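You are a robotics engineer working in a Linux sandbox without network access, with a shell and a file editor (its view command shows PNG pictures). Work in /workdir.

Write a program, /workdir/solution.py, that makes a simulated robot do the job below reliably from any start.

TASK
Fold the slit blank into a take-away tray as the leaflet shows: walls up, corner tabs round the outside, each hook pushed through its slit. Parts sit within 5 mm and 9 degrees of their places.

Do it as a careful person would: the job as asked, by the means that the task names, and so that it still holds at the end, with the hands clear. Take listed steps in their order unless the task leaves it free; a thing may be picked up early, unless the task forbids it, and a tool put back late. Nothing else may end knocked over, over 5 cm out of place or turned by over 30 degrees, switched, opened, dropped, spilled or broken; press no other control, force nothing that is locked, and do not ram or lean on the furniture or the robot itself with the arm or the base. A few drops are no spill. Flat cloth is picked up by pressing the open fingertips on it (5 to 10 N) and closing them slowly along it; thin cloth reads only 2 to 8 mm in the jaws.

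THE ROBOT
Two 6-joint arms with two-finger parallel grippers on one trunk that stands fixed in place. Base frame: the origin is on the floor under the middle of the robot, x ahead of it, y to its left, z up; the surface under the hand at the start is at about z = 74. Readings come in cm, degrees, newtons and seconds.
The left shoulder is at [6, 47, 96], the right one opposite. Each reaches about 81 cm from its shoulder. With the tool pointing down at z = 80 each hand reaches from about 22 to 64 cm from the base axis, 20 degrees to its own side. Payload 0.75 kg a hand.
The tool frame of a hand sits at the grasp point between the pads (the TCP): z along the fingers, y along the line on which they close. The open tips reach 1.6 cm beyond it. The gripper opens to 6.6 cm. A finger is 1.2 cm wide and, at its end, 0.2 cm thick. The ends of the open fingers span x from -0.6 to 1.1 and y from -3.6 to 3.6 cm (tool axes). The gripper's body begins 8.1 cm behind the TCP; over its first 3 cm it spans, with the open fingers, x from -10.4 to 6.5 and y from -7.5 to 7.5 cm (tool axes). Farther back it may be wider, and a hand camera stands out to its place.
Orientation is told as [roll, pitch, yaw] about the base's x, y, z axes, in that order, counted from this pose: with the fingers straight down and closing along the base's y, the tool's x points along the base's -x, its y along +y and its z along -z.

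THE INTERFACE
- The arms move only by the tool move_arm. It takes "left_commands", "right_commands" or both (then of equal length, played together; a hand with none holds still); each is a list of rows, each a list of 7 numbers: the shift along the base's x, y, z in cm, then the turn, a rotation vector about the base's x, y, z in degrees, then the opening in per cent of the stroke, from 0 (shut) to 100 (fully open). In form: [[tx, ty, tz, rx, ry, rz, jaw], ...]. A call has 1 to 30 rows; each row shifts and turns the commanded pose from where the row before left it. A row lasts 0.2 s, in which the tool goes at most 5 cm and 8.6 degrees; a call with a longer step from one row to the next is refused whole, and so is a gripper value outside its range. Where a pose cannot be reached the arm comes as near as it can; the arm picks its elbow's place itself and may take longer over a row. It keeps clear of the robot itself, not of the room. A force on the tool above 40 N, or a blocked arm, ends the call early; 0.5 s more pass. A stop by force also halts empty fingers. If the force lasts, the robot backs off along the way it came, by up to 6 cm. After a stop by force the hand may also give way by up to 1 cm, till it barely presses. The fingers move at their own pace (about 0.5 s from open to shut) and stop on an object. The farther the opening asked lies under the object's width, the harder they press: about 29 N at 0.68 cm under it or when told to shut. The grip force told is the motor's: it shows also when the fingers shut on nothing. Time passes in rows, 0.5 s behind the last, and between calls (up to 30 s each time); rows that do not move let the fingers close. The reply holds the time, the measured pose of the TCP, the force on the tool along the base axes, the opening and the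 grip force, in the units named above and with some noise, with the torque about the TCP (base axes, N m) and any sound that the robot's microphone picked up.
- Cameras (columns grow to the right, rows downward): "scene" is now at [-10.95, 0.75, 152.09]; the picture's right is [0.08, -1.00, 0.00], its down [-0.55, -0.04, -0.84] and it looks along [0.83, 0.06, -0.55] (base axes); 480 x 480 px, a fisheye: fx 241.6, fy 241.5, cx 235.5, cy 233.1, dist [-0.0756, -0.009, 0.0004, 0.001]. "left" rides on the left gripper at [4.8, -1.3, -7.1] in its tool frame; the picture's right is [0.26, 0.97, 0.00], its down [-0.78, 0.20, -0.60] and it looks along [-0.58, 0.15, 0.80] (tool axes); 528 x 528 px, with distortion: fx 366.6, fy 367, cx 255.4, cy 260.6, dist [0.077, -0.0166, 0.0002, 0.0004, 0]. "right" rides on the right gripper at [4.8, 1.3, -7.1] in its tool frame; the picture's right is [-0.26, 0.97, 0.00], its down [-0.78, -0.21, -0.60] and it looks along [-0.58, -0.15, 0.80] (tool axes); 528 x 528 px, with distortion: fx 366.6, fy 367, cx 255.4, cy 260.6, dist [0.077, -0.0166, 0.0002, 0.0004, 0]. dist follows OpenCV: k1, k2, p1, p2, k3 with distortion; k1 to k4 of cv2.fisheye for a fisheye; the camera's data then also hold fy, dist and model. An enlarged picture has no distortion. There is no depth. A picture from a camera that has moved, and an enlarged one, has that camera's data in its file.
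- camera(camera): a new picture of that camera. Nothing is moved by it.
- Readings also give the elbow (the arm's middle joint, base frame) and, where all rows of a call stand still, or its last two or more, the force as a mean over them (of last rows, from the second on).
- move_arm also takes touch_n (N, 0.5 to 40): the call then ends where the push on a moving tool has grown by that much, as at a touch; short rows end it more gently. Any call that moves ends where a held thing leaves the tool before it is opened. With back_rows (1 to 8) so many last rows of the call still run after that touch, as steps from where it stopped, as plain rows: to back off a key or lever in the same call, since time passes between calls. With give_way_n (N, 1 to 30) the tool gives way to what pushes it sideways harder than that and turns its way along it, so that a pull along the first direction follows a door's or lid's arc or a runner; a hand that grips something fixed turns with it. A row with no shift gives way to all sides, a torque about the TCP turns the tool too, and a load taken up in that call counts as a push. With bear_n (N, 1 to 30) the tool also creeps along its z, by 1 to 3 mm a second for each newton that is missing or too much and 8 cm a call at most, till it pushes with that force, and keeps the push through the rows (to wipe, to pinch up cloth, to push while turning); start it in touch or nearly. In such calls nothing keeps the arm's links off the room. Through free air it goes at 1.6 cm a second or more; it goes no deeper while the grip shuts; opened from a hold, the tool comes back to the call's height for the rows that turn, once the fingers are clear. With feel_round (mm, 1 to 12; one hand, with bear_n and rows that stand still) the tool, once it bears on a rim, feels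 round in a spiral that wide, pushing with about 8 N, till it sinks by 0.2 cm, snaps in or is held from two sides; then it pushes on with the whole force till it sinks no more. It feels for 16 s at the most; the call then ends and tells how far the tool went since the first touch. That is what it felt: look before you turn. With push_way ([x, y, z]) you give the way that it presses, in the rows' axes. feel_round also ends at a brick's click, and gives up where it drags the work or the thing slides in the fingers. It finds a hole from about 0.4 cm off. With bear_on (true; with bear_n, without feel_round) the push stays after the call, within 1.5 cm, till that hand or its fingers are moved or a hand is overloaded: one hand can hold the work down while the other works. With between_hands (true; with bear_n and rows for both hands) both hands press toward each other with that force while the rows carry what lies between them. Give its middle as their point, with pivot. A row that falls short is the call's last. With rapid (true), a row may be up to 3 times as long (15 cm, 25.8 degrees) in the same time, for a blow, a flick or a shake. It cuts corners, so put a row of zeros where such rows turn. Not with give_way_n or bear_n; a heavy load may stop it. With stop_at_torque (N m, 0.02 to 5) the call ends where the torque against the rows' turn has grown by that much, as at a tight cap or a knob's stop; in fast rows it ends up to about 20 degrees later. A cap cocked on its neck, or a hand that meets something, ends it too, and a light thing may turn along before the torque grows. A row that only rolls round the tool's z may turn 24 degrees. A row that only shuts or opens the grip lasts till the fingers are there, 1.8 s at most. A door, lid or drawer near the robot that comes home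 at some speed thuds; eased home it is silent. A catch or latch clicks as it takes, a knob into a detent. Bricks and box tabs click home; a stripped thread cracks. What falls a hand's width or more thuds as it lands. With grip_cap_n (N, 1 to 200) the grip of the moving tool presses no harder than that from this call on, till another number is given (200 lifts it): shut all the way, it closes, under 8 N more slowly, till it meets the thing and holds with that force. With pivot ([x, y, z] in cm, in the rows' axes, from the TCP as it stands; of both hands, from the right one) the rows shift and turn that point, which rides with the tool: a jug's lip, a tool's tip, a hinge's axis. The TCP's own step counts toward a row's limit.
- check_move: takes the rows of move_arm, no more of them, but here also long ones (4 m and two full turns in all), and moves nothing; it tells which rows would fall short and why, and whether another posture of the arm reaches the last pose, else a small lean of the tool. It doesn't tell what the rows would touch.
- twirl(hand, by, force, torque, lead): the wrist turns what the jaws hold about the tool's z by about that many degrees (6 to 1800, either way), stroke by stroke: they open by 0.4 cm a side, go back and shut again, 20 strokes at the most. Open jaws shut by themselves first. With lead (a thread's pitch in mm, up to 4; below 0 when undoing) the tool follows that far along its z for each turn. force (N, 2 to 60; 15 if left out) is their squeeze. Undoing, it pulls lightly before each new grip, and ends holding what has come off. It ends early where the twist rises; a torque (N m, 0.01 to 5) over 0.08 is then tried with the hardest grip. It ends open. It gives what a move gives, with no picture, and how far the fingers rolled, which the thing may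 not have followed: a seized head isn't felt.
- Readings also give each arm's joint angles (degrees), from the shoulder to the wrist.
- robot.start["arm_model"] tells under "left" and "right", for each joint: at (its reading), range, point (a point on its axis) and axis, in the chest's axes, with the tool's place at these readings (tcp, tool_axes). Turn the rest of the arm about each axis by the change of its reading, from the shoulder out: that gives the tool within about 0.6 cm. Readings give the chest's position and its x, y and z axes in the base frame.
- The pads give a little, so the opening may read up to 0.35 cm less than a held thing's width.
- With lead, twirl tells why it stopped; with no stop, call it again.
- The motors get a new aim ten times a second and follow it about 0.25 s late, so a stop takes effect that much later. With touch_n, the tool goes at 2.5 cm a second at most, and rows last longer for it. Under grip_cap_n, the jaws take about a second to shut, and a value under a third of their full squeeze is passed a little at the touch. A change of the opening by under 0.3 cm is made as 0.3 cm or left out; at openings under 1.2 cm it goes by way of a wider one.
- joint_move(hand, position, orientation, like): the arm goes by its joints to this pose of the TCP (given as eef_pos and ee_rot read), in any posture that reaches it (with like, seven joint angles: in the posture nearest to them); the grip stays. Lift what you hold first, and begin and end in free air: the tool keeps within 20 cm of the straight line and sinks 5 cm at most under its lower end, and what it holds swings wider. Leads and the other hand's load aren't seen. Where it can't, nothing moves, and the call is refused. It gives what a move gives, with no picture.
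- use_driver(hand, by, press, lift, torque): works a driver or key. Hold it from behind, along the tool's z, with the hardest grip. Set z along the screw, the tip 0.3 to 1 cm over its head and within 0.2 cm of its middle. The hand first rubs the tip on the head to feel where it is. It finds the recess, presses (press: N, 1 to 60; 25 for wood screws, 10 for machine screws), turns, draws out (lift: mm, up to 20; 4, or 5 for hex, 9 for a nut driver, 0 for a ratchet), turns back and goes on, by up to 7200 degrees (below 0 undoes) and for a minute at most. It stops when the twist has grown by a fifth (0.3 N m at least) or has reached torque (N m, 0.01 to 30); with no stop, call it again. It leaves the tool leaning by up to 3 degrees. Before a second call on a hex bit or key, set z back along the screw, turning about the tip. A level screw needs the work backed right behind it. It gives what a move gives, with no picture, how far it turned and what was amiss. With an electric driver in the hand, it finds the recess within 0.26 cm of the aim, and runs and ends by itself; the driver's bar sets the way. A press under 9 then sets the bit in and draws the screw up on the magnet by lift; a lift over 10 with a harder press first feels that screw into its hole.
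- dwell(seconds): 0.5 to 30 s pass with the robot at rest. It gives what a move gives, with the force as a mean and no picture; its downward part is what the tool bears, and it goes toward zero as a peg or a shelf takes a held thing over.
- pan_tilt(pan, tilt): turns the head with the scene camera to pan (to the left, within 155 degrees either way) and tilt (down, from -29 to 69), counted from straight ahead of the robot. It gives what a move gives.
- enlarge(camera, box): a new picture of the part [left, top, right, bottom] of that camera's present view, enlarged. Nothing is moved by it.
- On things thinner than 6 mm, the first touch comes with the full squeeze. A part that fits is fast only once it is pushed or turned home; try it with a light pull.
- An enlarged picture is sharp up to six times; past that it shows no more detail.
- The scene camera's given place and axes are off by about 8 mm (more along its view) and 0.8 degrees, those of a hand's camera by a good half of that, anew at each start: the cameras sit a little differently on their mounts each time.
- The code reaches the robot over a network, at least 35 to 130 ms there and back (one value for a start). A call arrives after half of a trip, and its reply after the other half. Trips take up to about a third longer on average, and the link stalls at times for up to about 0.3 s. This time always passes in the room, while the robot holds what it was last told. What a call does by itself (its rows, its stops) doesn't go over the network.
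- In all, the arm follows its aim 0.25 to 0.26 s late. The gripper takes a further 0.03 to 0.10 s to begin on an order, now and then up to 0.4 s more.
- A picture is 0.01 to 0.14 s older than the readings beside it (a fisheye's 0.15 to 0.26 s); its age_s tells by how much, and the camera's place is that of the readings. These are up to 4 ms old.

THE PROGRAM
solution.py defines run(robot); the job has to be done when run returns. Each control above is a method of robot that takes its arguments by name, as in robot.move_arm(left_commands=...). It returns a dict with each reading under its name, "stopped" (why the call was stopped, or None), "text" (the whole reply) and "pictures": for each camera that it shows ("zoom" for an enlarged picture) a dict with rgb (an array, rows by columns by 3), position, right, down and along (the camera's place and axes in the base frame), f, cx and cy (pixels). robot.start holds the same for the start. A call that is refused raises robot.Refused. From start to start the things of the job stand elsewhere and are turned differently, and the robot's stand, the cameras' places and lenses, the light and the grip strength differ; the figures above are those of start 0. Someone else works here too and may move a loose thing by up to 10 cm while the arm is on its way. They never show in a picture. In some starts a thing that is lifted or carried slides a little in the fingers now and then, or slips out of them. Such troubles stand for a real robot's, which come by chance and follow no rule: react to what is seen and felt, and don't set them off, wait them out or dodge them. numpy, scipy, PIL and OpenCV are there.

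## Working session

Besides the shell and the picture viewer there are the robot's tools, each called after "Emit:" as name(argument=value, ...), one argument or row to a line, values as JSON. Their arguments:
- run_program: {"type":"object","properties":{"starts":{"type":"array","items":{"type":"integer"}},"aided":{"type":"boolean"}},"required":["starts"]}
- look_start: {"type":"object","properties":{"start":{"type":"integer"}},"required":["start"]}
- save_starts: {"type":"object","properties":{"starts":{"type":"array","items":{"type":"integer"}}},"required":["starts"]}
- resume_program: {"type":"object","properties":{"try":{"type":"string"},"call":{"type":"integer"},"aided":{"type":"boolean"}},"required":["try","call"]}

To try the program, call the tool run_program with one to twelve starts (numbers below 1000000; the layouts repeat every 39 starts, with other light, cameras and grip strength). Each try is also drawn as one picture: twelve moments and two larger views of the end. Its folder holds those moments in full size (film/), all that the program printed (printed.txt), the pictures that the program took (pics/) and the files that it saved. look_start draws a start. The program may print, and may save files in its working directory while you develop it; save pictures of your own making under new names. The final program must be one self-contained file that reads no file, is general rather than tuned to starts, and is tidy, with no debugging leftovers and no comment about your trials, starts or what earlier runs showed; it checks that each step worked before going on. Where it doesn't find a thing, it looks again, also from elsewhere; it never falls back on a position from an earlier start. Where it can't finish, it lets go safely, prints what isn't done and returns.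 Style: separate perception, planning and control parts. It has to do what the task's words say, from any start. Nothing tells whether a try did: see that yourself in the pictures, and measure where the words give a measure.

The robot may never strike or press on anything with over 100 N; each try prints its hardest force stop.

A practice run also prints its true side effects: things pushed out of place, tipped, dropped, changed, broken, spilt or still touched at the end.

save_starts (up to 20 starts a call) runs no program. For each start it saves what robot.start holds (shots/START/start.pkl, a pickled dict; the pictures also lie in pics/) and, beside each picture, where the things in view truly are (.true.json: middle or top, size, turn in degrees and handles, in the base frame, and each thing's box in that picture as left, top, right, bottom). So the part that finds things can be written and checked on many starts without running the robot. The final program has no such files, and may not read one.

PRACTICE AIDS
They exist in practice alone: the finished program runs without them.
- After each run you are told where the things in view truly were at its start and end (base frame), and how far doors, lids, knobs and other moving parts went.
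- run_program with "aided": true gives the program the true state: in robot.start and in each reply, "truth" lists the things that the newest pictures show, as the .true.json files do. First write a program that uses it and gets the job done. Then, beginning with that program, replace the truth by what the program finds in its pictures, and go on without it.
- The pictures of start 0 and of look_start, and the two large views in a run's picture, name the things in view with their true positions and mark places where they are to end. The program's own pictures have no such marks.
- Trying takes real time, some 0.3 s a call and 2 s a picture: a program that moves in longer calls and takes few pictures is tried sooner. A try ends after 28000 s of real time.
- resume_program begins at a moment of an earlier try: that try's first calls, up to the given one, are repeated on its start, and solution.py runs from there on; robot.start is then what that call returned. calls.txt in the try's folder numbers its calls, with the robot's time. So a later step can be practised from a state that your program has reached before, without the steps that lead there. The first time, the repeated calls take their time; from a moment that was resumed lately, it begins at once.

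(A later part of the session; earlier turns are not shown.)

```bash
cd /workdir && cat src/f_plan.py
```

```text
# ---------------------------------------------------------------- planning: what one hand does
# Poses are given in the blank's frame. A stance is a pose together with an opening of the jaws.

CREASED = 22.0          # a wall that stands this steep can be taken by its faces
LOOK_HEIGHT = 6.5
GIVE = 0.09             # cm by which a hand is aimed beyond a surface for each newton


def tool_at(spot, heading, lean=0.0, point=TIP):
    """The pose with a point of the tool on a spot, its camera toward the heading and its body leaning toward +x."""
    R = turn((0, 1, 0), lean) @ turn(UP, heading + 180) @ TOOL_DOWN
    return pose(R, np.asarray(spot, float) - R @ point)


def at_height(T, height):
    return raised(T, height - apply(T, TIP)[2])


def crease_frame(wall, along):
    """On the table under a wall's crease: x points outward, y along the crease."""
    panel = PANELS[wall]
    return pose(np.column_stack([panel.outward, -panel.axis, UP]), panel.crease * vec(1, 1, 0) - panel.axis * along)


def swing(wall, degrees):
    """The turn about a wall's crease, in the sense in which the wall goes up."""
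    return about(PANELS[wall].crease, PANELS[wall].axis, degrees)


def springs_back_to(degrees):
    return 0.57 * degrees - 2


class Role:
    """One hand's part in a step."""
    drawback = 0.0
    bears_on_table = True

    def stances(self, angles):
        """The stances that span the motion; the first is the one in which the hand meets the blank."""
        raise NotImplementedError


class Press(Role):
    """Shut fingertips on the base, to slide the blank."""
    NEWTONS = 6

    def __init__(self, spot, heading, lean):
        outward = pose(turn(UP, 0 if spot[0] > 0 else 180), (*spot, CARD))
        self.pose = outward @ tool_at((0, 0, 0), heading, lean)
        self.drawback = lean / 100 + abs(spot[1]) / 50 + 0.3 * (heading == 180)

    def stances(self, angles):
        return [(raised(self.pose, -self.NEWTONS * GIVE), 0), (at_height(self.pose, LOOK_HEIGHT), STROKE)]


class Pin(Role):
    """Shut fingertips that keep a wall flat on the table, close to its crease."""
    NEWTONS = 16

    def __init__(self, wall, along, heading, lean):
        self.wall = wall
        self.pose = crease_frame(wall, along) @ tool_at((1.3 if heading == 180 else 1.1, 0, CARD), heading, lean)
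        self.drawback = (15 - lean) / 40 + 0.3 * (heading == 180) + abs(along) / (12 if wall in ENDS else 80)

    def stances(self, angles):
        return [(raised(self.pose, -self.NEWTONS * GIVE), 0), (at_height(self.pose, LOOK_HEIGHT), STROKE)]


class Pinch(Role):
    """A light grip across the strip between a slit and the rim of a flat end wall."""
    WIDTH, NEWTONS = END_HALF_WIDTH - SLIT[3], 7

    def __init__(self, wall, side):
        self.wall = wall
        frame = crease_frame(wall, side * (END_HALF_WIDTH - self.WIDTH / 2))
        self.holding = frame @ tool_at(((SLIT[0] + SLIT[1]) / 2 - END_CREASE, 0, 0), 0)

    def stances(self, angles):
        return [(self.holding, self.WIDTH + 1), (at_height(self.holding, LOOK_HEIGHT), STROKE)]


class Clamp(Role):
    """The jaws shut round a creased wall and so stand it upright."""
    DEPTH, ALIGNED = 2.6, 84.0

    def __init__(self, wall, along, heading, lean=0.0):
        self.wall, self.frame, self.heading, self.lean = wall, crease_frame(wall, along), heading, lean
        self.holding = self.closing(90)[-1][0]
        self.drawback = abs(lean) / 8

    def closing(self, first):
        """Stances in which the outer pad carries the wall's rim and the inner tip touches its face."""
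        last, stances = self.ALIGNED - self.lean, []
        angles = ramp(min(first, last), last, 3)
        depths = np.minimum(self.DEPTH, WALL * sin(angles[0] + self.lean) - 0.14 + (angles - angles[0]) / 180)
        gaps = (depths * cos(angles + self.lean) + CARD) / sin(angles + self.lean) - PAD_SLOPE * depths
        up, out = vec(sin(self.lean), 0, cos(self.lean)), vec(cos(self.lean), 0, -sin(self.lean))
        for gap in np.linspace(gaps[0], gaps[-1], max(1, int((gaps[0] - gaps[-1]) / JAW_STEP)) + 1):
            angle, depth = (np.interp(-gap, -gaps, values) for values in (angles, depths))
            rim = vec(WALL * cos(angle) + CARD / 2 * sin(angle), 0, WALL * sin(angle) + CARD / 2 * (1 - cos(angle)))
            spot = rim - depth * up - (PAD_SLOPE * depth + gap / 2) * out
            stances.append((self.frame @ tool_at(spot, self.heading, self.lean), gap))
        return stances

    def stances(self, angles):
        T, gap = self.closing(angles[self.wall])[0]
        return [(T, gap + 1.6), (at_height(T, LOOK_HEIGHT), STROKE), (self.holding, 4.5)]


class Brace(Clamp):
    """A clamp that leans a side wall against the end walls."""
    LEAN = 8.0

    def stances(self, angles):
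        return super().stances(angles) + [(swing(self.wall, self.LEAN + self.lean) @ self.holding, 4.5)]


class Lift(Role):
    """A grip that tips the whole blank up about the crease of a pinned wall."""

    def __init__(self, grip, wall, top, follow):
        self.grip, self.wall, self.top, self.follow = grip, wall, top, follow
        self.drawback = grip.drawback + (58 - top) / 16

    def lifted(self, T, angle):
        """Where a pose gets to with the blank; the hand takes only a share of the turn."""
        tip = apply(T, TIP)
        moved = apply(swing(self.wall, -angle), tip)
        return about(moved, PANELS[self.wall].axis, -angle * self.follow) @ pose(None, moved - tip) @ T

    def stances(self, angles):
        gap = Pinch.WIDTH if isinstance(self.grip, Pinch) else 0
        return self.grip.stances(angles) + [(self.lifted(self.grip.holding, angle), gap)
                                            for angle in (10, 30, self.top)]


class Overfold(Role):
    """One finger of the open hand lays a wall right over, so that it springs back to upright."""
    LEAN, RADIUS, DEPTH = 12.0, 2.9, 1.1

    def __init__(self, wall, along, heading):
        self.wall, self.frame, self.heading = wall, crease_frame(wall, along), heading
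        self.finger = TIP + vec(0, np.sign(heading) * STROKE / 2, 0)
        self.viewing = self.frame @ tool_at((-5, 0, LOOK_HEIGHT), heading, self.LEAN / 2)
        self.drawback = abs(along) / 20

    def pushing(self, angle, gap=0.0):
        if angle < 84 - self.LEAN:
            out = WALL * cos(angle) + CARD / 2 * sin(angle) - self.DEPTH * sin(self.LEAN + 5)
            height = max(0.3, WALL * sin(angle) + CARD / 2 - self.DEPTH * cos(self.LEAN + 5))
        else:
            out = self.RADIUS * cos(angle) + CARD / 2 * sin(angle)
            height = self.RADIUS * sin(angle) + CARD / 2 * (1 - cos(angle))
        return self.frame @ tool_at((out + gap, 0, height), self.heading, self.LEAN, self.finger)

    def stances(self, angles):
        first = self.pushing(angles[self.wall], 1.3)
        return [(T, STROKE) for T in (first, at_height(first, LOOK_HEIGHT), self.pushing(170), self.viewing)]


class CornerRole(Role):
    """Work with an upright tool at the upright crease of a tab or a hook."""
    bears_on_table = False
    PART, HEIGHT, BEST_FACING = None, 0.0, 1

    def __init__(self, corner, facing):
        self.corner, self.facing = corner, facing
        self.flap, self.sense = (self.PART, *corner), -corner[0] * corner[1]
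        self.drawback = 0.3 * (facing != self.BEST_FACING)

    def frame(self, angles):
        """On the table under the crease; x points along the panel that carries the flap."""
        panel = PANELS[self.flap]
        parent = fold(angles.values())[panel.parent]
        way = parent[:3, :3] @ panel.outward
        return pose(turn(UP, arctan(way[1], way[0])), apply(parent, panel.crease) * vec(1, 1, 0))

    def placed(self, angles, angle, contact, spin, offset):
        """The tool, spun toward the fold, at an offset (its own axes) from a contact given in the flap's axes."""
        spot = turn(UP, angle) @ vec(*contact, self.HEIGHT) + turn(UP, spin) @ vec(*offset, 0)
        return self.frame(angles) @ tool_at(spot * vec(1, self.sense, 1), self.sense * spin + 90 - 90 * self.facing)


class Twist(CornerRole):
    """Takes a hook by its faces and turns it in."""
    PART, HEIGHT, BEST_FACING, TOP = "hook", 1.9, -1, 100.0

    def turning(self, angles, angle):
        return self.placed(angles, angle, (0.61 + 1.7 * EDGE_SLOPE[-self.facing], 0), angle, (0, 0))

    def stances(self, angles):
        first = self.turning(angles, angles[self.flap])
        return [(first, 3.5), (at_height(first, LOOK_HEIGHT), STROKE),
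                (self.turning(angles, 55), 1.5), (self.turning(angles, self.TOP), 0)]


class Curl(CornerRole):
    """Folds a half-bent hook flat onto its tab, so that it springs back to square."""
    PART, HEIGHT, BEST_FACING, OPENING, CAUGHT = "hook", 1.7, -1, 1.45, 122.0

    def pushing(self, angles, angle, gap=0.0):
        depth, opening = 2.6 - self.HEIGHT, np.interp(angle, (self.CAUGHT, 180), (self.OPENING, 0))
        offset = TIP_HALF_WIDTH + EDGE_SLOPE[-self.facing] * depth, -opening / 2 - PAD_SLOPE * depth
        return self.placed(angles, angle, (0.72, -CARD / 2 - gap), np.interp(angle, (90, 125, 180), (-25, -12, 0)), offset)

    def stances(self, angles):
        first = self.pushing(angles, angles[self.flap], 0.6)
        return [(first, self.OPENING), (at_height(first, LOOK_HEIGHT), STROKE), (self.pushing(angles, 180), 3)]


class Tuck(CornerRole):
    """Swings a tab round the end wall and squeezes the two together, which drives the hook through its slit."""
    PART, HEIGHT, BEST_FACING, OPENING = "tab", 2.2, 1, 5.0

    def pushing(self, angles, angle, gap=0.0, opening=OPENING):
        depth = 3.6 - self.HEIGHT
        offset = -TIP_HALF_WIDTH - EDGE_SLOPE[self.facing] * depth, opening / 2 + PAD_SLOPE * depth * (angle < 80)
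        return self.placed(angles, angle, (2.35, -CARD / 2 - gap), 90 - 0.45 * (90 - angle), offset)

    def stances(self, angles):
        first = self.pushing(angles, angles[self.flap], 0.7)
        return [(first, self.OPENING), (at_height(first, LOOK_HEIGHT), STROKE),
                (self.pushing(angles, 90), self.OPENING), (self.pushing(angles, 90, opening=0), 4)]


# ---------------------------------------------------------------- planning: the steps and their order

def rim_points(angles):
    frames = fold(angles.values())
    return np.vstack([apply(frames[flap], PANELS[flap].rims[0][::2]) for flap in FLAPS])


class Step:
    """Roles for the hand that holds and for the hand that works, and the room that the blank takes up meanwhile."""

    def __init__(self, name, holders, workers, angles, upright=None, tipped=None):
        self.name, self.holders, self.workers, self.angles = name, holders, workers, angles
        self.held_angles = {**angles, upright: 90.0} if upright else angles
        shapes = [rim_points(angles), rim_points(self.held_angles)]
        for angle in (10, 20, 35, 58) if tipped else ():
            shapes.append(apply(swing(tipped, -angle), rim_points({**self.held_angles, tipped: angle})))
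        self.shape = np.vstack(shapes)


def pressing_roles(hand, angles):
    k = 1 if hand == "right" else -1
    return [Press((11.5 * k, y), heading, lean) for y in (0, -7, 7) for heading in (0, 90, -90, 180)
            for lean in ((0, 10, 20) if angles["end", k] < 45 else (0, 10))]


def clamps(kind, wall, alongs, angles):
    return [kind(wall, along, heading, lean) for along in alongs for heading in (90, -90)
            for lean in ((0, -3, -6) if wall in SIDES else (0,)) if angles[wall] + lean >= CREASED]


def creasing_steps(wall, angles):
    kind, k = wall
    name, opposite, tops = "crease the " + NAMES[wall], (kind, -k), (58, 52)
    reach = 5 if wall in ENDS else 8
    pins = [Pin(wall, along * share, heading, lean) for along in (-reach, 0, reach) for heading, lean, share in
            ((90, 15, 1), (-90, 15, 1), (90, 9, 1), (-90, 9, 1), (180, -3, 0.75))]
    if wall in ENDS and angles[opposite] < CREASED:
        lifts = [Lift(Pinch(opposite, side), wall, top, 0.3) for side in (1, -1) for top in (58, 52)]
        return [Step(name, lifts, pins, angles, tipped=wall)]
    grips = clamps(Clamp, opposite, (-5, 0, 5) if wall in ENDS else (-8, -4, 4, 8), angles)
    steps = [Step(name, [Lift(grip, wall, top, 0) for grip in grips for top in tops], pins, angles, opposite, wall)]
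    if wall in SIDES:
        grips = [grip for end in ENDS for grip in clamps(Clamp, end, [-5 * k * end[1]], angles)]
        lifts = [Lift(grip, wall, top, follow) for grip in grips for top in tops for follow in (1, 0.75, 0.5)]
        steps.insert(0, Step(name, lifts, pins, angles, tipped=wall))
    return steps


def overfolding_step(wall, angles):
    return Step("stand up the " + NAMES[wall], clamps(Clamp, ("end", -wall[1]), (0, -4, 4), angles),
                [Overfold(wall, along, heading) for along in (0, -4, 4) for heading in (90, -90)],
                angles, ("end", -wall[1]))


def raising_step(wall, angles):
    return Step("raise the " + NAMES[wall], clamps(Brace, wall, (-4, 4, -9, 9), angles), [], angles, wall)


def corner_step(corner, angles, tries):
    """The next step at a loose corner; after each try at squaring its hook, a little less will do."""
    wall, hook = ("side", corner[1]), ("hook", *corner)
    names = {kind: "%s the %s" % (verb, NAMES[hook]) for kind, verb in ((Twist, "bend"), (Curl, "square"), (Tuck, "push in"))}
    kind = Twist if angles[hook] < 38 else Curl if angles[hook] < 90 - 2.5 * tries[names[Curl]] else Tuck
    return Step(names[kind], clamps(Brace, wall, corner[0] * corner[1] * vec(4, 8, -3), angles),
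                [kind(corner, facing) for facing in (1, -1)], angles, wall)


def open_steps(angles, tries):
    """The steps that may come next, in groups; a later group is for when there is no room for the earlier ones."""
    loose = [corner for corner in CORNERS if not locked(corner, angles)]
    flat = [wall for wall in ENDS if angles[wall] < CREASED]
    low = [wall for wall in ENDS if angles[wall] < 85 and not tied(wall, angles)]
    if low and not flat:
        return [[overfolding_step(wall, angles) for wall in low]]
    groups = [[step for wall in flat or SIDES if angles[wall] < CREASED for step in creasing_steps(wall, angles)]]
    if not flat:
        groups.append([raising_step(wall, angles) for wall in SIDES if CREASED <= angles[wall] < 40])
        groups += [[corner_step(corner, angles, tries) for corner in loose if (angles[("hook", *corner)] > 20) == begun]
                   for begun in (True, False)]
    return [group for group in groups if group]


# ---------------------------------------------------------------- planning: who does what, and where

Plan = namedtuple("Plan", "merit margin step place hand holder worker")


class Planner:
    """Chooses roles and a place for the blank that leave most room. Margins are in cm, beyond a safety gap."""
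    REACH, HAND_GAP, LEAST_MARGIN, SLIDING_ERROR = 58.5, 2.0, -0.6, 0.8
    BACKGROUND = 2.5    # a hand's camera needs so much table round the work
    PLACES = grid(np.arange(27, 50.1, 1.0), np.arange(-20, 20.1, 2.0), np.arange(-126, -53, 6.0))

    def __init__(self, kinematics, room):
        self.kinematics, self.room = kinematics, room
        self.failures = {hand: [] for hand in HANDS}

    @staticmethod
    def balls(hand, stances):
        return np.vstack([np.c_[apply(T, balls[:, :3]), balls[:, 3]]
                          for T, opening in stances for balls in [hand_balls(hand, opening)]])

    def margins(self, hand, role, angles, frames):
        """For each pose of the blank: how far a role keeps from the arm's limits and from the things around."""
        stances = role.stances(angles)
        tips = apply(frames, [apply(stances[0][0], TIP)])[:, 0]
        joints, reach = self.kinematics[hand].solve_many(frames[:, None] @ np.array([T for T, _ in stances]))
        spin = joints[:, :1, 5] + wrap(joints[..., 5] - joints[:, :1, 5])
        margins = np.min([self.REACH - reach, (164 - np.abs(spin)) / 5, (joints[..., 4] - 15) / 5,
                          (110 - np.abs(joints[..., 3])) / 5], axis=(0, 2))
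        margins = np.minimum(margins, (self.room.table_margin(tips, trusting=True) - self.BACKGROUND) / 2)
        if role.bears_on_table:
            margins = np.minimum(margins, self.room.table_margin(tips) - 1)
        balls, near = self.balls(hand, stances), margins > self.LEAST_MARGIN
        clear = self.room.clearance(apply(frames[near], balls[:, :3])) - balls[:, 3]
        margins[near] = np.minimum(margins[near], clear.min(axis=1))
        return margins, balls

    def drawbacks(self, hand, role, angles, frames):
        """For each pose of the blank: what speaks against a role, such as that it has failed about there."""
        poses = frames @ role.stances(angles)[0][0]
        return role.drawback + sum(0.5 * (np.abs(poses - T) < (0.2, 0.2, 0.2, 2.5)).all(axis=(1, 2)) for T in self.failures[hand])

    def gap(self, balls):
        """The margin between the two hands, whose arms must not cross."""
        left, right = balls["left"], balls["right"]
        apart = cdist(left[:, :3], right[:, :3]) - left[:, 3:] - right[:, 3]
        return min(apart.min() - self.HAND_GAP, right[:, 0].mean() - left[:, 0].mean() - 6)

    @staticmethod
    def merit(margin):
        return np.interp(margin, (-3, -0.3, 0, 0.6, 3), (-20, -0.9, 0, 0.5, 0.7))

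    def room_for(self, shape, frames):
        """For each pose of the blank: how far its shape keeps from the things around, and its middle from the rim."""
        return np.minimum(self.room.clearance(apply(frames, shape), light=True).min(axis=1),
                          self.room.table_margin(frames[:, :3, 3]) - 7)

    def overhang(self, angles, places):
        """By how much the blank stands out over the table's rim at each place."""
        rim = rim_points(angles)
        corners = apply(on_table(places), rim[ConvexHull(rim[:, :2]).vertices])
        return np.maximum(0, -self.room.table_margin(corners, trusting=True).min(axis=-1))

    @staticmethod
    def distance(places, place):
        return np.linalg.norm(np.subtract(places, place) * vec(1, 1, 0.3), axis=-1)

    def cast(self, step, places, costs=0.0, error=0.0, holding=None):
        """The best plan for a step at one of these places, or None."""
        frames = on_table(places)
        room = np.full(len(places), np.inf) if holding else self.room_for(step.shape, frames)
        keep = room > self.LEAST_MARGIN
        places, frames, room, costs = places[keep], frames[keep], room[keep], np.broadcast_to(costs, keep.shape)[keep]
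        best, costs = None, costs + self.overhang(step.angles, places) / 20
        for hand in ([holding.hand] if holding else HANDS) if keep.any() else ():
            workers = [(role, *self.margins(other(hand), role, step.held_angles, frames),
                        self.drawbacks(other(hand), role, step.held_angles, frames)) for role in step.workers]
            for holder in [holding.holder] if holding else step.holders:
                held, balls = self.margins(hand, holder, step.angles, frames)
                held = room if holding else np.minimum(held, room)
                against = costs + self.drawbacks(hand, holder, step.angles, frames)
                for worker, worked, other_balls, drawbacks in workers or [(None, np.inf, None, 0)]:
                    margin = np.minimum(held, worked)
                    if worker and margin.max() > self.LEAST_MARGIN:
                        gap = self.gap({hand: balls, other(hand): other_balls})
                        margin = np.minimum(margin, gap + error * (gap > self.LEAST_MARGIN / 2))
                    merit = np.maximum(self.merit(margin - error), self.merit(margin) - 1.5) - against - drawbacks
                    k = merit.argmax()
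                    if margin[k] > self.LEAST_MARGIN + error / 2 and (best is None or merit[k] > best.merit):
                        best = Plan(merit[k], margin[k], step, places[k] if error else None, hand, holder, worker)
        return best

    def choose(self, groups, place, sliding_cost):
        """The plan for the next step; it names a place if the blank has to be slid there first."""
        found = []
        for steps in filter(None, groups):
            plans = [plan for step in steps for plan in [self.cast(step, place[None])] if plan]
            if not any(plan.merit > 0.6 - sliding_cost for plan in plans):
                places = self.places(steps[0].angles)
                costs = sliding_cost + self.distance(places, place) / 60
                plans += [plan for step in steps for plan in [self.cast(step, places, costs, self.SLIDING_ERROR)] if plan]
            if plans:
                found.append(max(plans, key=lambda plan: plan.merit))
                if found[-1].margin > 0:
                    break
        return max(found, key=lambda plan: plan.merit, default=None)

    def places(self, angles):
        """The places to which both hands can slide the blank."""
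        places = self.PLACES
        for hand in HANDS:
            beyond = np.ones(len(places), bool)
            for role in pressing_roles(hand, angles):
                beyond[beyond] = self.margins(hand, role, angles, on_table(places[beyond]))[0] < 0.5
            places = places[~beyond]
        return places

    def resting_place(self, angles, place):
        """The nearest place at which the whole tray stands on the table."""
        places = np.vstack([self.places(angles), place])
        cramped = np.minimum(self.room_for(rim_points(angles), on_table(places)) - 1, 0)
        return places[np.argmin(self.distance(places, place) + 20 * (self.overhang(angles, places) - cramped))]

    def way(self, angles, start, goal):
        """The places through which to slide the blank: straight on, or by a detour if the leaflet is in the way."""
        rim = rim_points(angles)

        def cost(stops):
            path = np.vstack([np.linspace(a, b, 24 // (len(stops) - 1)) for a, b in zip(stops, stops[1:])])
            length = self.distance(stops[1:], stops[:-1]).sum()
            return (length + len(stops)) / 400 - np.minimum(self.room_for(rim, on_table(path)), 0).mean()

        stops = start + grid(*[np.linspace(0, 1, 4)] * 3) * (goal - start)
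        stops = np.vstack([stops, np.c_[np.maximum(stops[:, 0] - 4, 30), stops[:, 1:]]])
        stops = stops[np.minimum(self.distance(stops, start), self.distance(stops, goal)) > 1]
        return min([[start, goal]] + [[start, stop, goal] for stop in stops], key=cost)

    def presses(self, angles, way):
        """By hand, where to press so as to slide the blank through these places; one hand if only one reaches."""
        options = {}
        for hand in HANDS:
            rated = [(role, *self.margins(hand, role, angles, on_table(way))) for role in pressing_roles(hand, angles)]
            options[hand] = [(self.merit(margin.min()) - np.max(self.drawbacks(hand, role, angles, on_table(way))), role, balls)
                             for role, margin, balls in rated if margin.min() > self.LEAST_MARGIN]
        pairs = [(left[0] + right[0], {"left": left[1], "right": right[1]}) for left in options["left"]
                 for right in options["right"] if self.gap({"left": left[2], "right": right[2]}) > 0]
        singles = [(merit, {hand: role}) for hand in HANDS for merit, role, _ in options[hand]]
        return max(pairs or singles, key=lambda option: option[0], default=(0, {}))[1]

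    def slide(self, angles, start, goal):
        """The way and the presses for a slide; only its first part if the hands have to be set anew after that."""
        way = self.way(angles, start, goal)
        return max([(part, self.presses(angles, part)) for part in (way, [start, (start + way[1]) / 2])],
                   key=lambda option: len(option[1]))
```

```bash
cd /workdir && cat src/g_ctrl.py && cat harness.py && cat t6.py && cat p.sh
```

```text
# ---------------------------------------------------------------- control: the arms

class Trouble(Exception):
    """A step could not be done."""


class Arm:
    """One arm's readings and command, with the sag and the play that lie between the two."""
    SAG = vec(0, 1.19, 1.2, 4, 4, 4)                    # degrees per metre of lever
    PLAY = vec(0.16, 0.25, 0.39, 0.16, 0.16, 0.12)      # degrees, without load
    PLAY_BY_LOAD = vec(0, 0.65, 0, 0, 0, 0)             # degrees per metre of lever
    STIFFNESS = vec(1.1, 4.2, 4.2, 3.0, 3.0, 3.0)       # N m per degree
    STILL = vec(0.04, 0.06, 0.06, 0.05, 0.05, 0.1)      # degrees: a smaller step is left out

    def __init__(self, start, hand):
        self.hand, self.kinematics = hand, Kinematics(start, hand)
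        self.joints = np.delete(start[hand + "_joint angles"], 2)
        self.read(start)
        self.goal = self.joints.copy()
        self.aim = self.joints + self.SAG * self.levers(self.joints) + vec(0, 0.27, 0, 0, 0, 0)
        self.heading, self.load = np.zeros(6), np.zeros(6)
        self.jaw = STROKE

    def read(self, reply):
        self.pose = read_pose(reply, self.hand)
        told = np.delete(reply[self.hand + "_joint angles"], 2)
        solved = self.kinematics.solve(self.pose, told)
        self.joints = told if solved is None or np.abs(solved - told).max() > 1.5 else solved
        self.opening = reply[self.hand + "_opening"]
        self.squeeze = reply[self.hand + "_gripper_force"]

    def levers(self, joints):
        """The levers (m) at which the weights of the upper arm, the forearm and the hand hang on each joint."""
        T, points, axes = self.kinematics.chain(joints)
        rise = [np.cross(axes, p - points)[:, 2] / 100 for p in (points[2], points[3], T[:3, 3])]
        return rise[0] * (np.arange(6) < 2) + rise[1] * (np.arange(6) < 3) + 0.5 * rise[2]

    def load_for(self, force, point):
        """By how much the aims must lie beyond the joints for this point of the tool to push with this force."""
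        T, points, axes = self.kinematics.chain(self.joints)
        return np.cross(axes, apply(T, point) - points) @ force / 100 / self.STIFFNESS

    def aims_for(self, path, load, free):
        """Joint aims that lead the joints through these angles in spite of their sag and play."""
        aims, at = [], self.joints if free else self.goal
        loaded = (np.abs(load) > 0.5 * self.PLAY) & (np.arange(6) != 1)
        growing = np.abs(load) > np.abs(self.load) + 0.2 * self.PLAY
        self.heading = np.where(loaded & growing, np.sign(load), self.heading)
        for k, joints in enumerate(path):
            against = loaded & ((joints - at) * load < 0) & (self.heading * load > 0)
            moving = np.abs(joints - at) > np.where(against, 0.6 * self.PLAY, self.STILL)
            self.heading = np.where(moving, np.sign(joints - at), self.heading)
            at = np.where(moving, joints, at)
            levers = self.levers(at)
            aims.append(at + self.SAG * levers + self.heading * (self.PLAY + self.PLAY_BY_LOAD * np.abs(levers))
                        + self.load + (load - self.load) * (k + 1) / len(path))
        self.load, self.goal = load, at
        return aims

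    def aim_at(self, joints, load, heading):
        levers = self.levers(joints)
        self.goal, self.load, self.heading = joints, load, heading
        return joints + self.SAG * levers + heading * (self.PLAY + self.PLAY_BY_LOAD * np.abs(levers)) + load

    def restart(self, sagging):
        """After a stop the command is the measured pose; a hand that has lost its load is spared the sag."""
        balance = self.aim_at(self.joints.copy(), np.zeros(6), np.zeros(6))
        self.aim = self.joints.copy() if sagging else balance

    def learn(self, before):
        """After a move that nothing held up: where a joint came to rest tells where its aim truly lies."""
        travel, error = np.abs(self.joints - before), self.joints - self.goal
        limit = max(1, travel.max() / 10)
        self.aim = self.aim + 0.5 * np.clip(error, -limit, limit) * ((travel > 2 * self.STILL) | (error * self.heading < 0))


class Rig:
    """Moves the hands to poses in the blank's frame, as far as the belief knows the readings' errors."""
    TRAVEL_HEIGHT, PARK = 10.0, vec(30, 35, TABLE + 14)
    FIRM = 16.0         # newtons of grip
    TIP_BIAS = 0.17     # the fingertips meet a surface this much lower than the cameras tell

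    def __init__(self, robot):
        self.robot = robot
        self.arms = {hand: Arm(robot.start, hand) for hand in HANDS}
        self.belief = Belief({hand: arm.kinematics for hand, arm in self.arms.items()})
        self.clicks = 0

    def take(self, reply):
        self.clicks += "click" in reply["text"]
        for arm in self.arms.values():
            arm.read(reply)
        return reply

    def rest(self, seconds=0.5):
        self.take(self.robot.dwell(seconds=seconds))

    def tool(self, hand, joints=None):
        return inverse(self.belief.blank()) @ self.belief.tool(hand, self.arms[hand].joints if joints is None else joints)

    def tip(self, hand):
        return apply(self.tool(hand), TIP)

    def joints_for(self, hand, T, near=None):
        joints = self.arms[hand].kinematics.solve(self.belief.blank() @ T, near)
        if joints is None:
            raise Trouble("the %s hand cannot reach" % hand)
        return joints - self.belief.x[self.belief.ERRORS[hand]]

    def load_for(self, hand, force, point=TIP):
        return self.arms[hand].load_for(self.belief.blank()[:3, :3] @ force, point)

    def rows(self, hand, aims, jaws):
        arm = self.arms[hand]
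        poses = [arm.kinematics.forward(q) for q in [arm.aim] + aims]
        return [[*map(float, difference(b, a)), float(np.clip(100 * jaw / STROKE, 0, 100))]
                for a, b, jaw in zip(poses, poses[1:], jaws)]

    def split(self, aims, jaws):
        """The same aims with others put in where a step is too long for one row."""
        steps = np.array([[max(np.linalg.norm(row[:3]) / 4.0, np.linalg.norm(row[3:6]) / 7.5)
                           for row in self.rows(hand, aims[hand], jaws[hand])] for hand in aims])
        counts = np.maximum(1, np.ceil(steps.max(axis=0))).astype(int)
        finer = {hand: [a + (b - a) * (k + 1) / n for a, b, n in zip([self.arms[hand].aim] + path, path, counts)
                        for k in range(n)] for hand, path in aims.items()}
        return finer, {hand: list(np.repeat(jaws[hand], counts)) for hand in aims}

    def send(self, aims, jaws, loose=False, **options):
        """Plays joint aims and openings (lists of equal length by hand); loose: the card may leave the pads."""
        while any(aims.values()):
            aims, jaws = self.split(aims, jaws)
            commands = {hand + "_commands": self.rows(hand, aims[hand][:30], jaws[hand][:30]) for hand in aims}
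            reply = self.take(self.robot.move_arm(**commands, **options))
            slip = re.search(r"row (\d+).*left the tool", reply["stopped"] or "")
            fault = reply["stopped"] or ("a pose was out of reach" if "out of reach" in reply["text"] else None)
            played = int(slip.group(1)) if slip else 30
            for hand in aims:
                arm = self.arms[hand]
                arm.aim, arm.jaw = aims[hand][:played][-1], jaws[hand][:played][-1]
                aims[hand], jaws[hand] = aims[hand][played:], jaws[hand][played:]
            for hand, arm in self.arms.items():
                if reply["stopped"] or hand + " hand out of reach" in reply["text"]:
                    arm.restart(sagging=not (slip and hand in aims))
            if fault and not (slip and loose):
                raise Trouble(fault)

    def route(self, hand, poses, speed=2.5, spin=6.0, free=True):
        """Joint angles that lead the tool through these poses, at most so many cm and degrees a row."""
        arm = self.arms[hand]
        path = [arm.joints if free else arm.goal]
        at = self.tool(hand, path[0])
        for T in poses:
            d = difference(T, at)
            for share in ramp(0, 1, 1 / max(1, np.linalg.norm(d[:3]) / speed, np.linalg.norm(d[3:]) / spin))[1:]:
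                path.append(self.joints_for(hand, between(at, T, share), path[-1]))
            at = T
        return path[1:]

    def lead(self, hand, path, opening=None, free=True, force=(0, 0, 0), point=TIP, **options):
        """Goes through joint angles; free: nothing touches the hand. Else a point of it comes to push with a force."""
        arm, before = self.arms[hand], self.arms[hand].joints
        jaws = list(np.broadcast_to(arm.jaw if opening is None else opening, len(path)))
        self.send({hand: arm.aims_for(path, self.load_for(hand, force, point), free)}, {hand: jaws}, **options)
        if free:
            arm.learn(before)

    def follow(self, hand, poses, opening=None, speed=2.5, free=True, **options):
        self.lead(hand, self.route(hand, poses, speed, free=free), opening, free, **options)

    def settle(self, hand, T, within=0.07):
        for _ in range(5):
            self.follow(hand, [T])
            if np.linalg.norm(self.tip(hand) - apply(T, TIP)) < within:
                break

    def grip(self, hand, opening, **options):
        self.send({hand: [self.arms[hand].aim]}, {hand: [opening]}, loose=True, **options)

    def shut(self, hand):
        """Shuts the jaws firmly. They rest soon after meeting card that then gives way, till they are eased once."""
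        arm = self.arms[hand]
        self.grip(hand, 0)
        for _ in range(4):
            if arm.squeeze > self.FIRM:
                break
            self.grip(hand, max(arm.opening + 0.07, JAW_STEP))
            self.grip(hand, 0)

    def bear(self, hand, newtons, sink=0.0):
        """Sinks by the shoulder alone, which leaves the other joints' play as it is, and presses down."""
        arm, load = self.arms[hand], self.load_for(hand, -newtons * UP)
        shoulder = np.eye(6)[1]
        lever = np.radians(load[1] * arm.STIFFNESS[1] * 100 / newtons)
        start, aim = arm.aim, arm.aim_at(arm.joints + shoulder * sink / lever, load, shoulder)
        self.send({hand: [start + (aim - start) * k / 3 for k in (1, 2, 3)]}, {hand: [arm.jaw] * 3})

    def land(self, hand, T, within):
        """Sets the fingertips down lightly, after lining them up on the arc along which they will sink."""
        T = raised(T, -self.TIP_BIAS)
        spot = apply(T, TIP)
        arm = spot - apply(inverse(self.belief.blank()), self.arms[hand].kinematics.shoulder)
        way = np.r_[-arm[:2] * arm[2] / (arm[:2] @ arm[:2]), 1]
        for _ in range(5):
            for height in (0.85, 0.5):
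                self.follow(hand, [pose(None, way * height) @ T])
            off = self.tip(hand) - spot
            if np.linalg.norm(off - way * off[2]) < within:
                break
        self.bear(hand, 2, sink=off[2])

    def rise(self, hand, height):
        """Goes straight up; an arm that is too stretched for that lifts by its shoulder."""
        arm, T = self.arms[hand], self.tool(hand)
        arm.goal = arm.joints.copy()
        if self.tip(hand)[2] < height - 1:
            try:
                path = self.route(hand, [raised(T, 0.3), raised(T, 1), at_height(T, height)])
            except Trouble:
                path = list(arm.joints + np.outer((1, 2, 3, 4), (0, -3, 3, 0, 0, 0)))
            self.lead(hand, path, free=False, loose=True)

    def parked(self, hand):
        """Joint angles at which a hand is out of the way and may spin."""
        return self.arms[hand].kinematics.solve(tool_at(self.PARK * vec(1, 1 if hand == "left" else -1, 1), 180))

    def swing_through(self, hand, stops):
        path = [self.arms[hand].joints]
        for stop in stops:
            path += list(np.linspace(path[-1], stop, int(np.max(np.abs(stop - path[-1]) / vec(4, 4, 5, 6, 6, 7))) + 2)[1:])
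        self.lead(hand, path[1:], STROKE)

    def park(self, hand):
        self.rise(hand, self.TRAVEL_HEIGHT)
        self.swing_through(hand, [np.r_[self.parked(hand)[:5], self.arms[hand].joints[5]]])

    def travel(self, hand, T):
        """Brings the open hand to a pose from above; a long spin is made where the hand parks."""
        self.rise(hand, self.TRAVEL_HEIGHT)
        above, spin = self.joints_for(hand, at_height(T, self.TRAVEL_HEIGHT)), self.arms[hand].joints[5]
        detour = [np.r_[self.parked(hand)[:5], angle] for angle in (spin, above[5]) if abs(above[5] - spin) > 40]
        self.swing_through(hand, detour + [above, self.joints_for(hand, T, above)])


# ---------------------------------------------------------------- control: looking

class Eyes:
    """Takes pictures and keeps the belief and the room up to date with them."""
    HEAD_POSES = ((0, 52), (18, 46), (-18, 46), (0, 60))

    def __init__(self, rig):
        self.rig, self.robot, self.belief, self.room = rig, rig.robot, rig.belief, Room()
        self.head = None
        self.last_joints = {hand: arm.joints for hand, arm in rig.arms.items()}

    def picture(self, camera):
        return Picture(self.robot.camera(camera=camera)["pictures"][camera])

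    def view(self, picture, source, leaflet=None, shapes=()):
        arms = self.rig.arms
        return View(self.belief, picture, source, {hand: arms[hand].joints for hand in HANDS},
                    {hand: arms[hand].opening for hand in HANDS}, leaflet, shapes)

    def calibrate(self, hand):
        """Finds how the camera sits on the open hand; tells whether the fingers were seen well enough for that."""
        self.rig.rest()
        picture = self.picture(hand)
        told = inverse(self.rig.arms[hand].pose) @ picture.pose
        found = find_camera_mount(picture, told, STROKE)
        self.belief.mounts[hand] = told if found is None else found
        return found is not None

    def absorb(self, picture, source):
        beyond = self.room.beyond_table(self.belief.blank()[:3, 3])
        fit = fit_blank(self.belief, self.view(picture, source, self.room.leaflet, beyond))
        if fit.good():
            self.belief.x, self.belief.P = fit.x, fit.P
        return fit.good()

    def look(self, hand):
        """Looks at the blank from a hand; it must be about where it is thought to be."""
        self.rig.rest()
        joints = self.rig.arms[hand].joints
        self.belief.loosen_hand(hand, joints, min(1, 0.15 + np.abs(joints - self.last_joints[hand]).max() / 40))
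        self.last_joints[hand] = joints
        if not self.absorb(self.picture(hand), hand):
            raise Trouble("the %s hand does not see the blank where it was" % hand)

    def survey(self):
        """Finds the leaflet, the table and the blank from the head, turning it elsewhere if need be; False if it cannot."""
        for head in self.HEAD_POSES * 3:
            turned, self.head = head != self.head, head
            if turned:
                self.rig.take(self.robot.pan_tilt(pan=head[0], tilt=head[1]))
            self.rig.rest()
            picture = self.picture("scene")
            if turned:
                sight_plate(self.belief, picture)
            leaflets = find_leaflet(self.view(picture, "scene"), self.room.leaflet)
            if leaflets:
                self.room.leaflet = leaflets[0]
            if self.room.leaflet is None and head != self.HEAD_POSES[-1]:
                continue
            view = self.view(picture, "scene", self.room.leaflet)
            if any(self.locate(view, place) for place in find_blank(view, self.belief)[:2]):
                return True
            self.belief.loosen(Belief.ANGLES, 3)
        return False

    def locate(self, view, place):
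        """Tells whether a close look bears out that the blank lies about at this place."""
        self.belief.forget(Belief.PLACE, place, vec(1, 1, 3))
        middle = np.clip(view.pixels([[*place[:2], TABLE]])[0], 70, view.picture.size - 70)
        box = [int(pixel) for pixel in np.r_[middle - 68, middle + 68]]
        close = Picture(self.robot.enlarge(camera="scene", box=box)["pictures"]["zoom"])
        if not self.absorb(close, "scene"):
            return False
        if self.room.table is None:
            self.room.extend_table(apply(self.belief.blank(), rim_points(self.belief.angles())))
        self.room.extend_table(find_table(view))
        return True


# ======== development harness ========
import pickle,time,glob,traceback
from PIL import Image, ImageDraw
import builtins
_log=None
def print(*a,**k):
    global _log
    _log=_log or open('log.txt','w');builtins.print(*a,file=_log,flush=True)
    if str(a[0]).startswith(('END','Not done','The tray')): builtins.print(' '.join(map(str,a))[:170])
np.set_printoptions(precision=2,suppress=True,linewidth=200)
SHORT={f:f[0][0].upper()+''.join('+' if k>0 else '-' for k in f[1:]) for f in FLAPS}
TNAMES={NAMES[f].replace(' tab',' corner tab'):f for f in FLAPS}
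class D: n=0;pic=0;true={};new={};place=None;leaf=None;verbose=True;stop=None;resume=None;fit=None;t0=time.time();job=None;steps=999
TIME=Counter()
class Halt(BaseException): pass
class Counted:
    def __init__(s,r): s.r=r;s.start=r.start;s.Refused=r.Refused
    def __getattr__(s,k):
        if k.startswith('__'): raise AttributeError(k)
        f=getattr(s.r,k)
        def g(**a):
            D.n+=1;t=time.time();r=f(**a);D.reply=r;TIME[k+str(a.get('camera',''))[:1]]+=time.time()-t
            for l in r.get('text','').split('\n'):
                if re.search('heard',l,re.I): print('   SOUND',D.n,l)
                if 'out of reach' in l: print('   REACH',D.n,l[-150:])
            if r.get('stopped'): print('   CUT',D.n,r['stopped'][:90])
            if r.get('pictures') and r.get('truth'):
                T={t['name']:t for t in r['truth']};b=T.get('slit tray blank')
                if b: D.place=vec(*b['centre'][:2],wrap(b['yaw']+90,180)-90,b['centre'][2]-74.1,b['tilt'])
                if 'tray leaflet' in T: D.leaf=vec(*T['tray leaflet']['centre'][:2],T['tray leaflet']['yaw'])
                D.new={TNAMES[k[16:]]:t['now'] for k,t in T.items() if k[16:] in TNAMES};D.true.update(D.new)
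            return r
        return g
def overlay(fit):
    im=fit.picture.rgb.copy();v=fit.view
    im[v.hidden>0]=(im[v.hidden>0]*.7+vec(50,0,50)).astype(np.uint8)
    _,_,uv,n=fit.edges(fit.x)
    if len(uv):
        off,found=fit.match(uv,n,3);sh=sample(v.hidden,uv)==0
        for u,h,l in zip(uv,found&(abs(off)<2),sh):
            cv2.circle(im,(int(u[0]*16),int(u[1]*16)),16,(120,120,120) if not l else (0,255,0) if h else (255,0,0),-1,cv2.LINE_AA,4)
    return im
def save(im,t):
    im=Image.fromarray(im);d=ImageDraw.Draw(im);d.rectangle([0,12,6*len(t)+4,24],fill=(0,0,0));d.text((2,12),t,fill=(255,255,0));im.save(f'v{D.pic:03d}.jpg',quality=88);D.pic+=1
_fit=fit_blank
def fit_blank(belief,view):
    t=time.time();f=_fit(belief,view);J=D.job;sd=np.sqrt(np.diag(f.P))
    ang=' '.join('%s=%.0f/%s%s'%(SHORT[k],f.x[i],'%.0f'%D.new[k] if k in D.new else '','?'*int(sd[i]>3.5)) for k in FLAPS for i in [belief.index(k)]
                 if (abs(f.x[i]-belief.x[i])>1.5 or belief.P[i,i]>4*f.P[i,i] or (view.source=='scene' and f.x[i]>3) or (k in D.new and abs(f.x[i]-D.new[k])>3)))
    src=view.source
    if src=='scene': where='at %s'%f.x[[0,1,5]].round(1)+('' if D.place is None else ' err %s'%(f.x[[0,1,5]]-D.place[:3]).round(1))+(' leaf %s'%(J.eyes.room.leaflet-(0 if D.leaf is None else D.leaf)).round(1) if J.eyes.room.leaflet is not None else ' NO LEAF')
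    else:
        tip=lambda x:apply(inverse(belief.blank(x))@belief.tool(src,view.joints[src],x),TIP)
        where='d%s'%(tip(f.x)-tip(belief.x))+(' TILT %s'%D.place[3:] if D.place is not None and D.place[4]>.5 else '')
    line='v%d %s%s %d/%d m%d %s %s'%(D.pic,src[0].upper(),'' if f.good() else ' BAD',f.count,f.shown,f.mismatch,where,ang)
    print('   ',line)
    pickle.dump(dict(call=D.n,x=belief.x,P=belief.P,mounts=belief.mounts,tints=belief.tints,source=src,joints=view.joints,openings={h:a.opening for h,a in J.rig.arms.items()},leaflet=J.eyes.room.leaflet,shapes=J.eyes.room.beyond_table(belief.blank()[:3,3]),true=dict(D.true),new=D.new,place=D.place,fx=f.x),open(f'f{D.pic:03d}.pkl','wb'))
    save(overlay(f),line[:86]);return f
def desc(r):
    if r is None: return '-'
    if isinstance(r,Lift): return desc(r.grip)+'^%d/%.2g'%(r.top,r.follow)
    n=type(r).__name__
    if isinstance(r,Clamp): return '%s(%s,%.0f,%d,%d)'%(n,SHORT[r.wall],(inverse(crease_frame(r.wall,0))@r.frame)[1,3],r.heading,r.lean)
    if isinstance(r,CornerRole): return n+'%+d'%r.facing
    return n+'%.2f'%r.drawback
def hook(c,name,before=None,after=None):
    f=getattr(c,name)
    def g(s,*a,**k):
        if before: before(s,*a,**k)
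        r=f(s,*a,**k)
        if after: after(s,r,*a,**k)
        return r
    setattr(c,name,g)
def dump(o):
    return {k:v for k,v in o.__dict__.items() if not isinstance(v,(Rig,Eyes,Skills,Planner,Belief,Room,Counted,Kinematics)) and k not in('arms','kinematics','faults','table')}
def parts(j): return [j,j.rig,j.eyes,j.skills,j.belief,j.eyes.room]+[j.rig.arms[h] for h in HANDS]
def checkpoint(job):
    t=job.eyes.room.table
    pickle.dump(([dump(o) for o in parts(job)],None if t is None else t.points[t.vertices],D.true,D.start),open(f'ck{D.n}.pkl','wb'));D.ck=D.n
def announce(job,p):
    print('== [%d] %s m%.1f %s %s %s (%.0fs)'%(D.ck,p.step.name,p.margin,p.hand,desc(p.holder),desc(p.worker),time.time()-D.t0))
    D.steps-=1
    if D.steps<0 or (D.stop and D.stop in p.step.name): raise Halt
hook(Job,'advance',before=checkpoint)
hook(Job,'carry_out',before=announce)
hook(Job,'sequel',after=lambda s,r,p:r and print('  + %s m%.1f %s'%(r.step.name,r.margin,desc(r.worker))))
hook(Planner,'slide',after=lambda s,r,*a:print('== [%d] slide'%D.ck,len(r[1]),*r[0][1:]))
hook(Skills,'check_grip',before=lambda s,h,f:print('    shut w%.2f'%s.rig.arms[h].opening,s.rig.tip(h),D.reply[h+'_gripper_force']))
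hook(Rig,'land',after=lambda s,r,h,T,within:within<.1 and print('    landed',s.tip(h)-apply(T,TIP),'w%.2f'%s.arms[h].opening))
hook(Skills,'pinch',after=lambda s,r,h,role:print('    pinched w%.2f'%s.rig.arms[h].opening,s.rig.arms[h].squeeze))
hook(Eyes,'calibrate',after=lambda s,r,h:r or print('NO MOUNT',h))
def run(robot):
    R=Counted(robot)
    if D.resume:
        state,table,D.true,R.start=pickle.load(open(glob.glob('/workdir/runs/%s*/ck%d.pkl'%D.resume)[0],'rb'));D.n=D.resume[1]
    D.start={k:v for k,v in R.start.items() if k!='pictures'}
    job=D.job=Job(R)
    try:
        if D.resume:
            for o,d in zip(parts(job),state): o.__dict__.update(d)
            if table is not None: job.eyes.room.extend_table(table)
        else: job.get_ready()
        job.work();job.report()
    except Halt: print('halted')
    except Exception: print(traceback.format_exc());print('END crashed')
    print({k:int(v) for k,v in TIME.items()},'cpu %.0f'%time.process_time())
    print('END calls',D.n,'pics',D.pic,'%.0fs'%(time.time()-D.t0),' '.join('%s=%.0f'%(SHORT[f],D.true[f]) for f in FLAPS if f in D.true))
import re,glob,sys,pickle
from lib import *
for d in sorted(glob.glob('runs/%s_*'%sys.argv[1])):
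    L=open(d+'/log.txt').read().split('\n')
    for i,l in enumerate(L):
        m=re.search(r'\[(\d+)\].* (left|right) (Clamp|Brace)\((..),(.*?)\)',l)
        if not m: continue
        j=next((j for j in range(i+1,i+8) if 'shut w' in L[j]),None)
        if j is None: continue
        v=int(re.search(r'v(\d+)',L[i+1]).group(1));f=pickle.load(open(d+'/f%03d.pkl'%v,'rb'))
        w=({'E':'end','S':'side'}[m[4][0]],1 if m[4][1]=='+' else -1)
        a=f['fx'][6+FLAPS.index(w)]
        if a>70: continue
        op=float(re.search(r'w([\d.]+)',L[j])[1])
        nxt=pickle.load(open(d+'/f%03d.pkl'%(v+1),'rb'))
        print('FAIL' if op>.45 else 'ok  ',d[-2:],m[1],m[2][0],m[4],m[5],'a%.0f/%.0f'%(a,f['true'][w]),re.sub(' +',' ',L[j].strip()[5:]),'cuts',j-i-2,'calls',nxt['call']-f['call'],'after %.0f'%nxt['true'][w])
#!/bin/bash
d=runs/$1; [ -d $d ] || d=$(ls -d runs/${1:-}* | tail -1); echo $d; sed -E -e 's/\[ +/[/g; s/ +\]/]/g; s/([^ ]) +/\1 /g' $d/log.txt | cut -c1-${2:-170}
```

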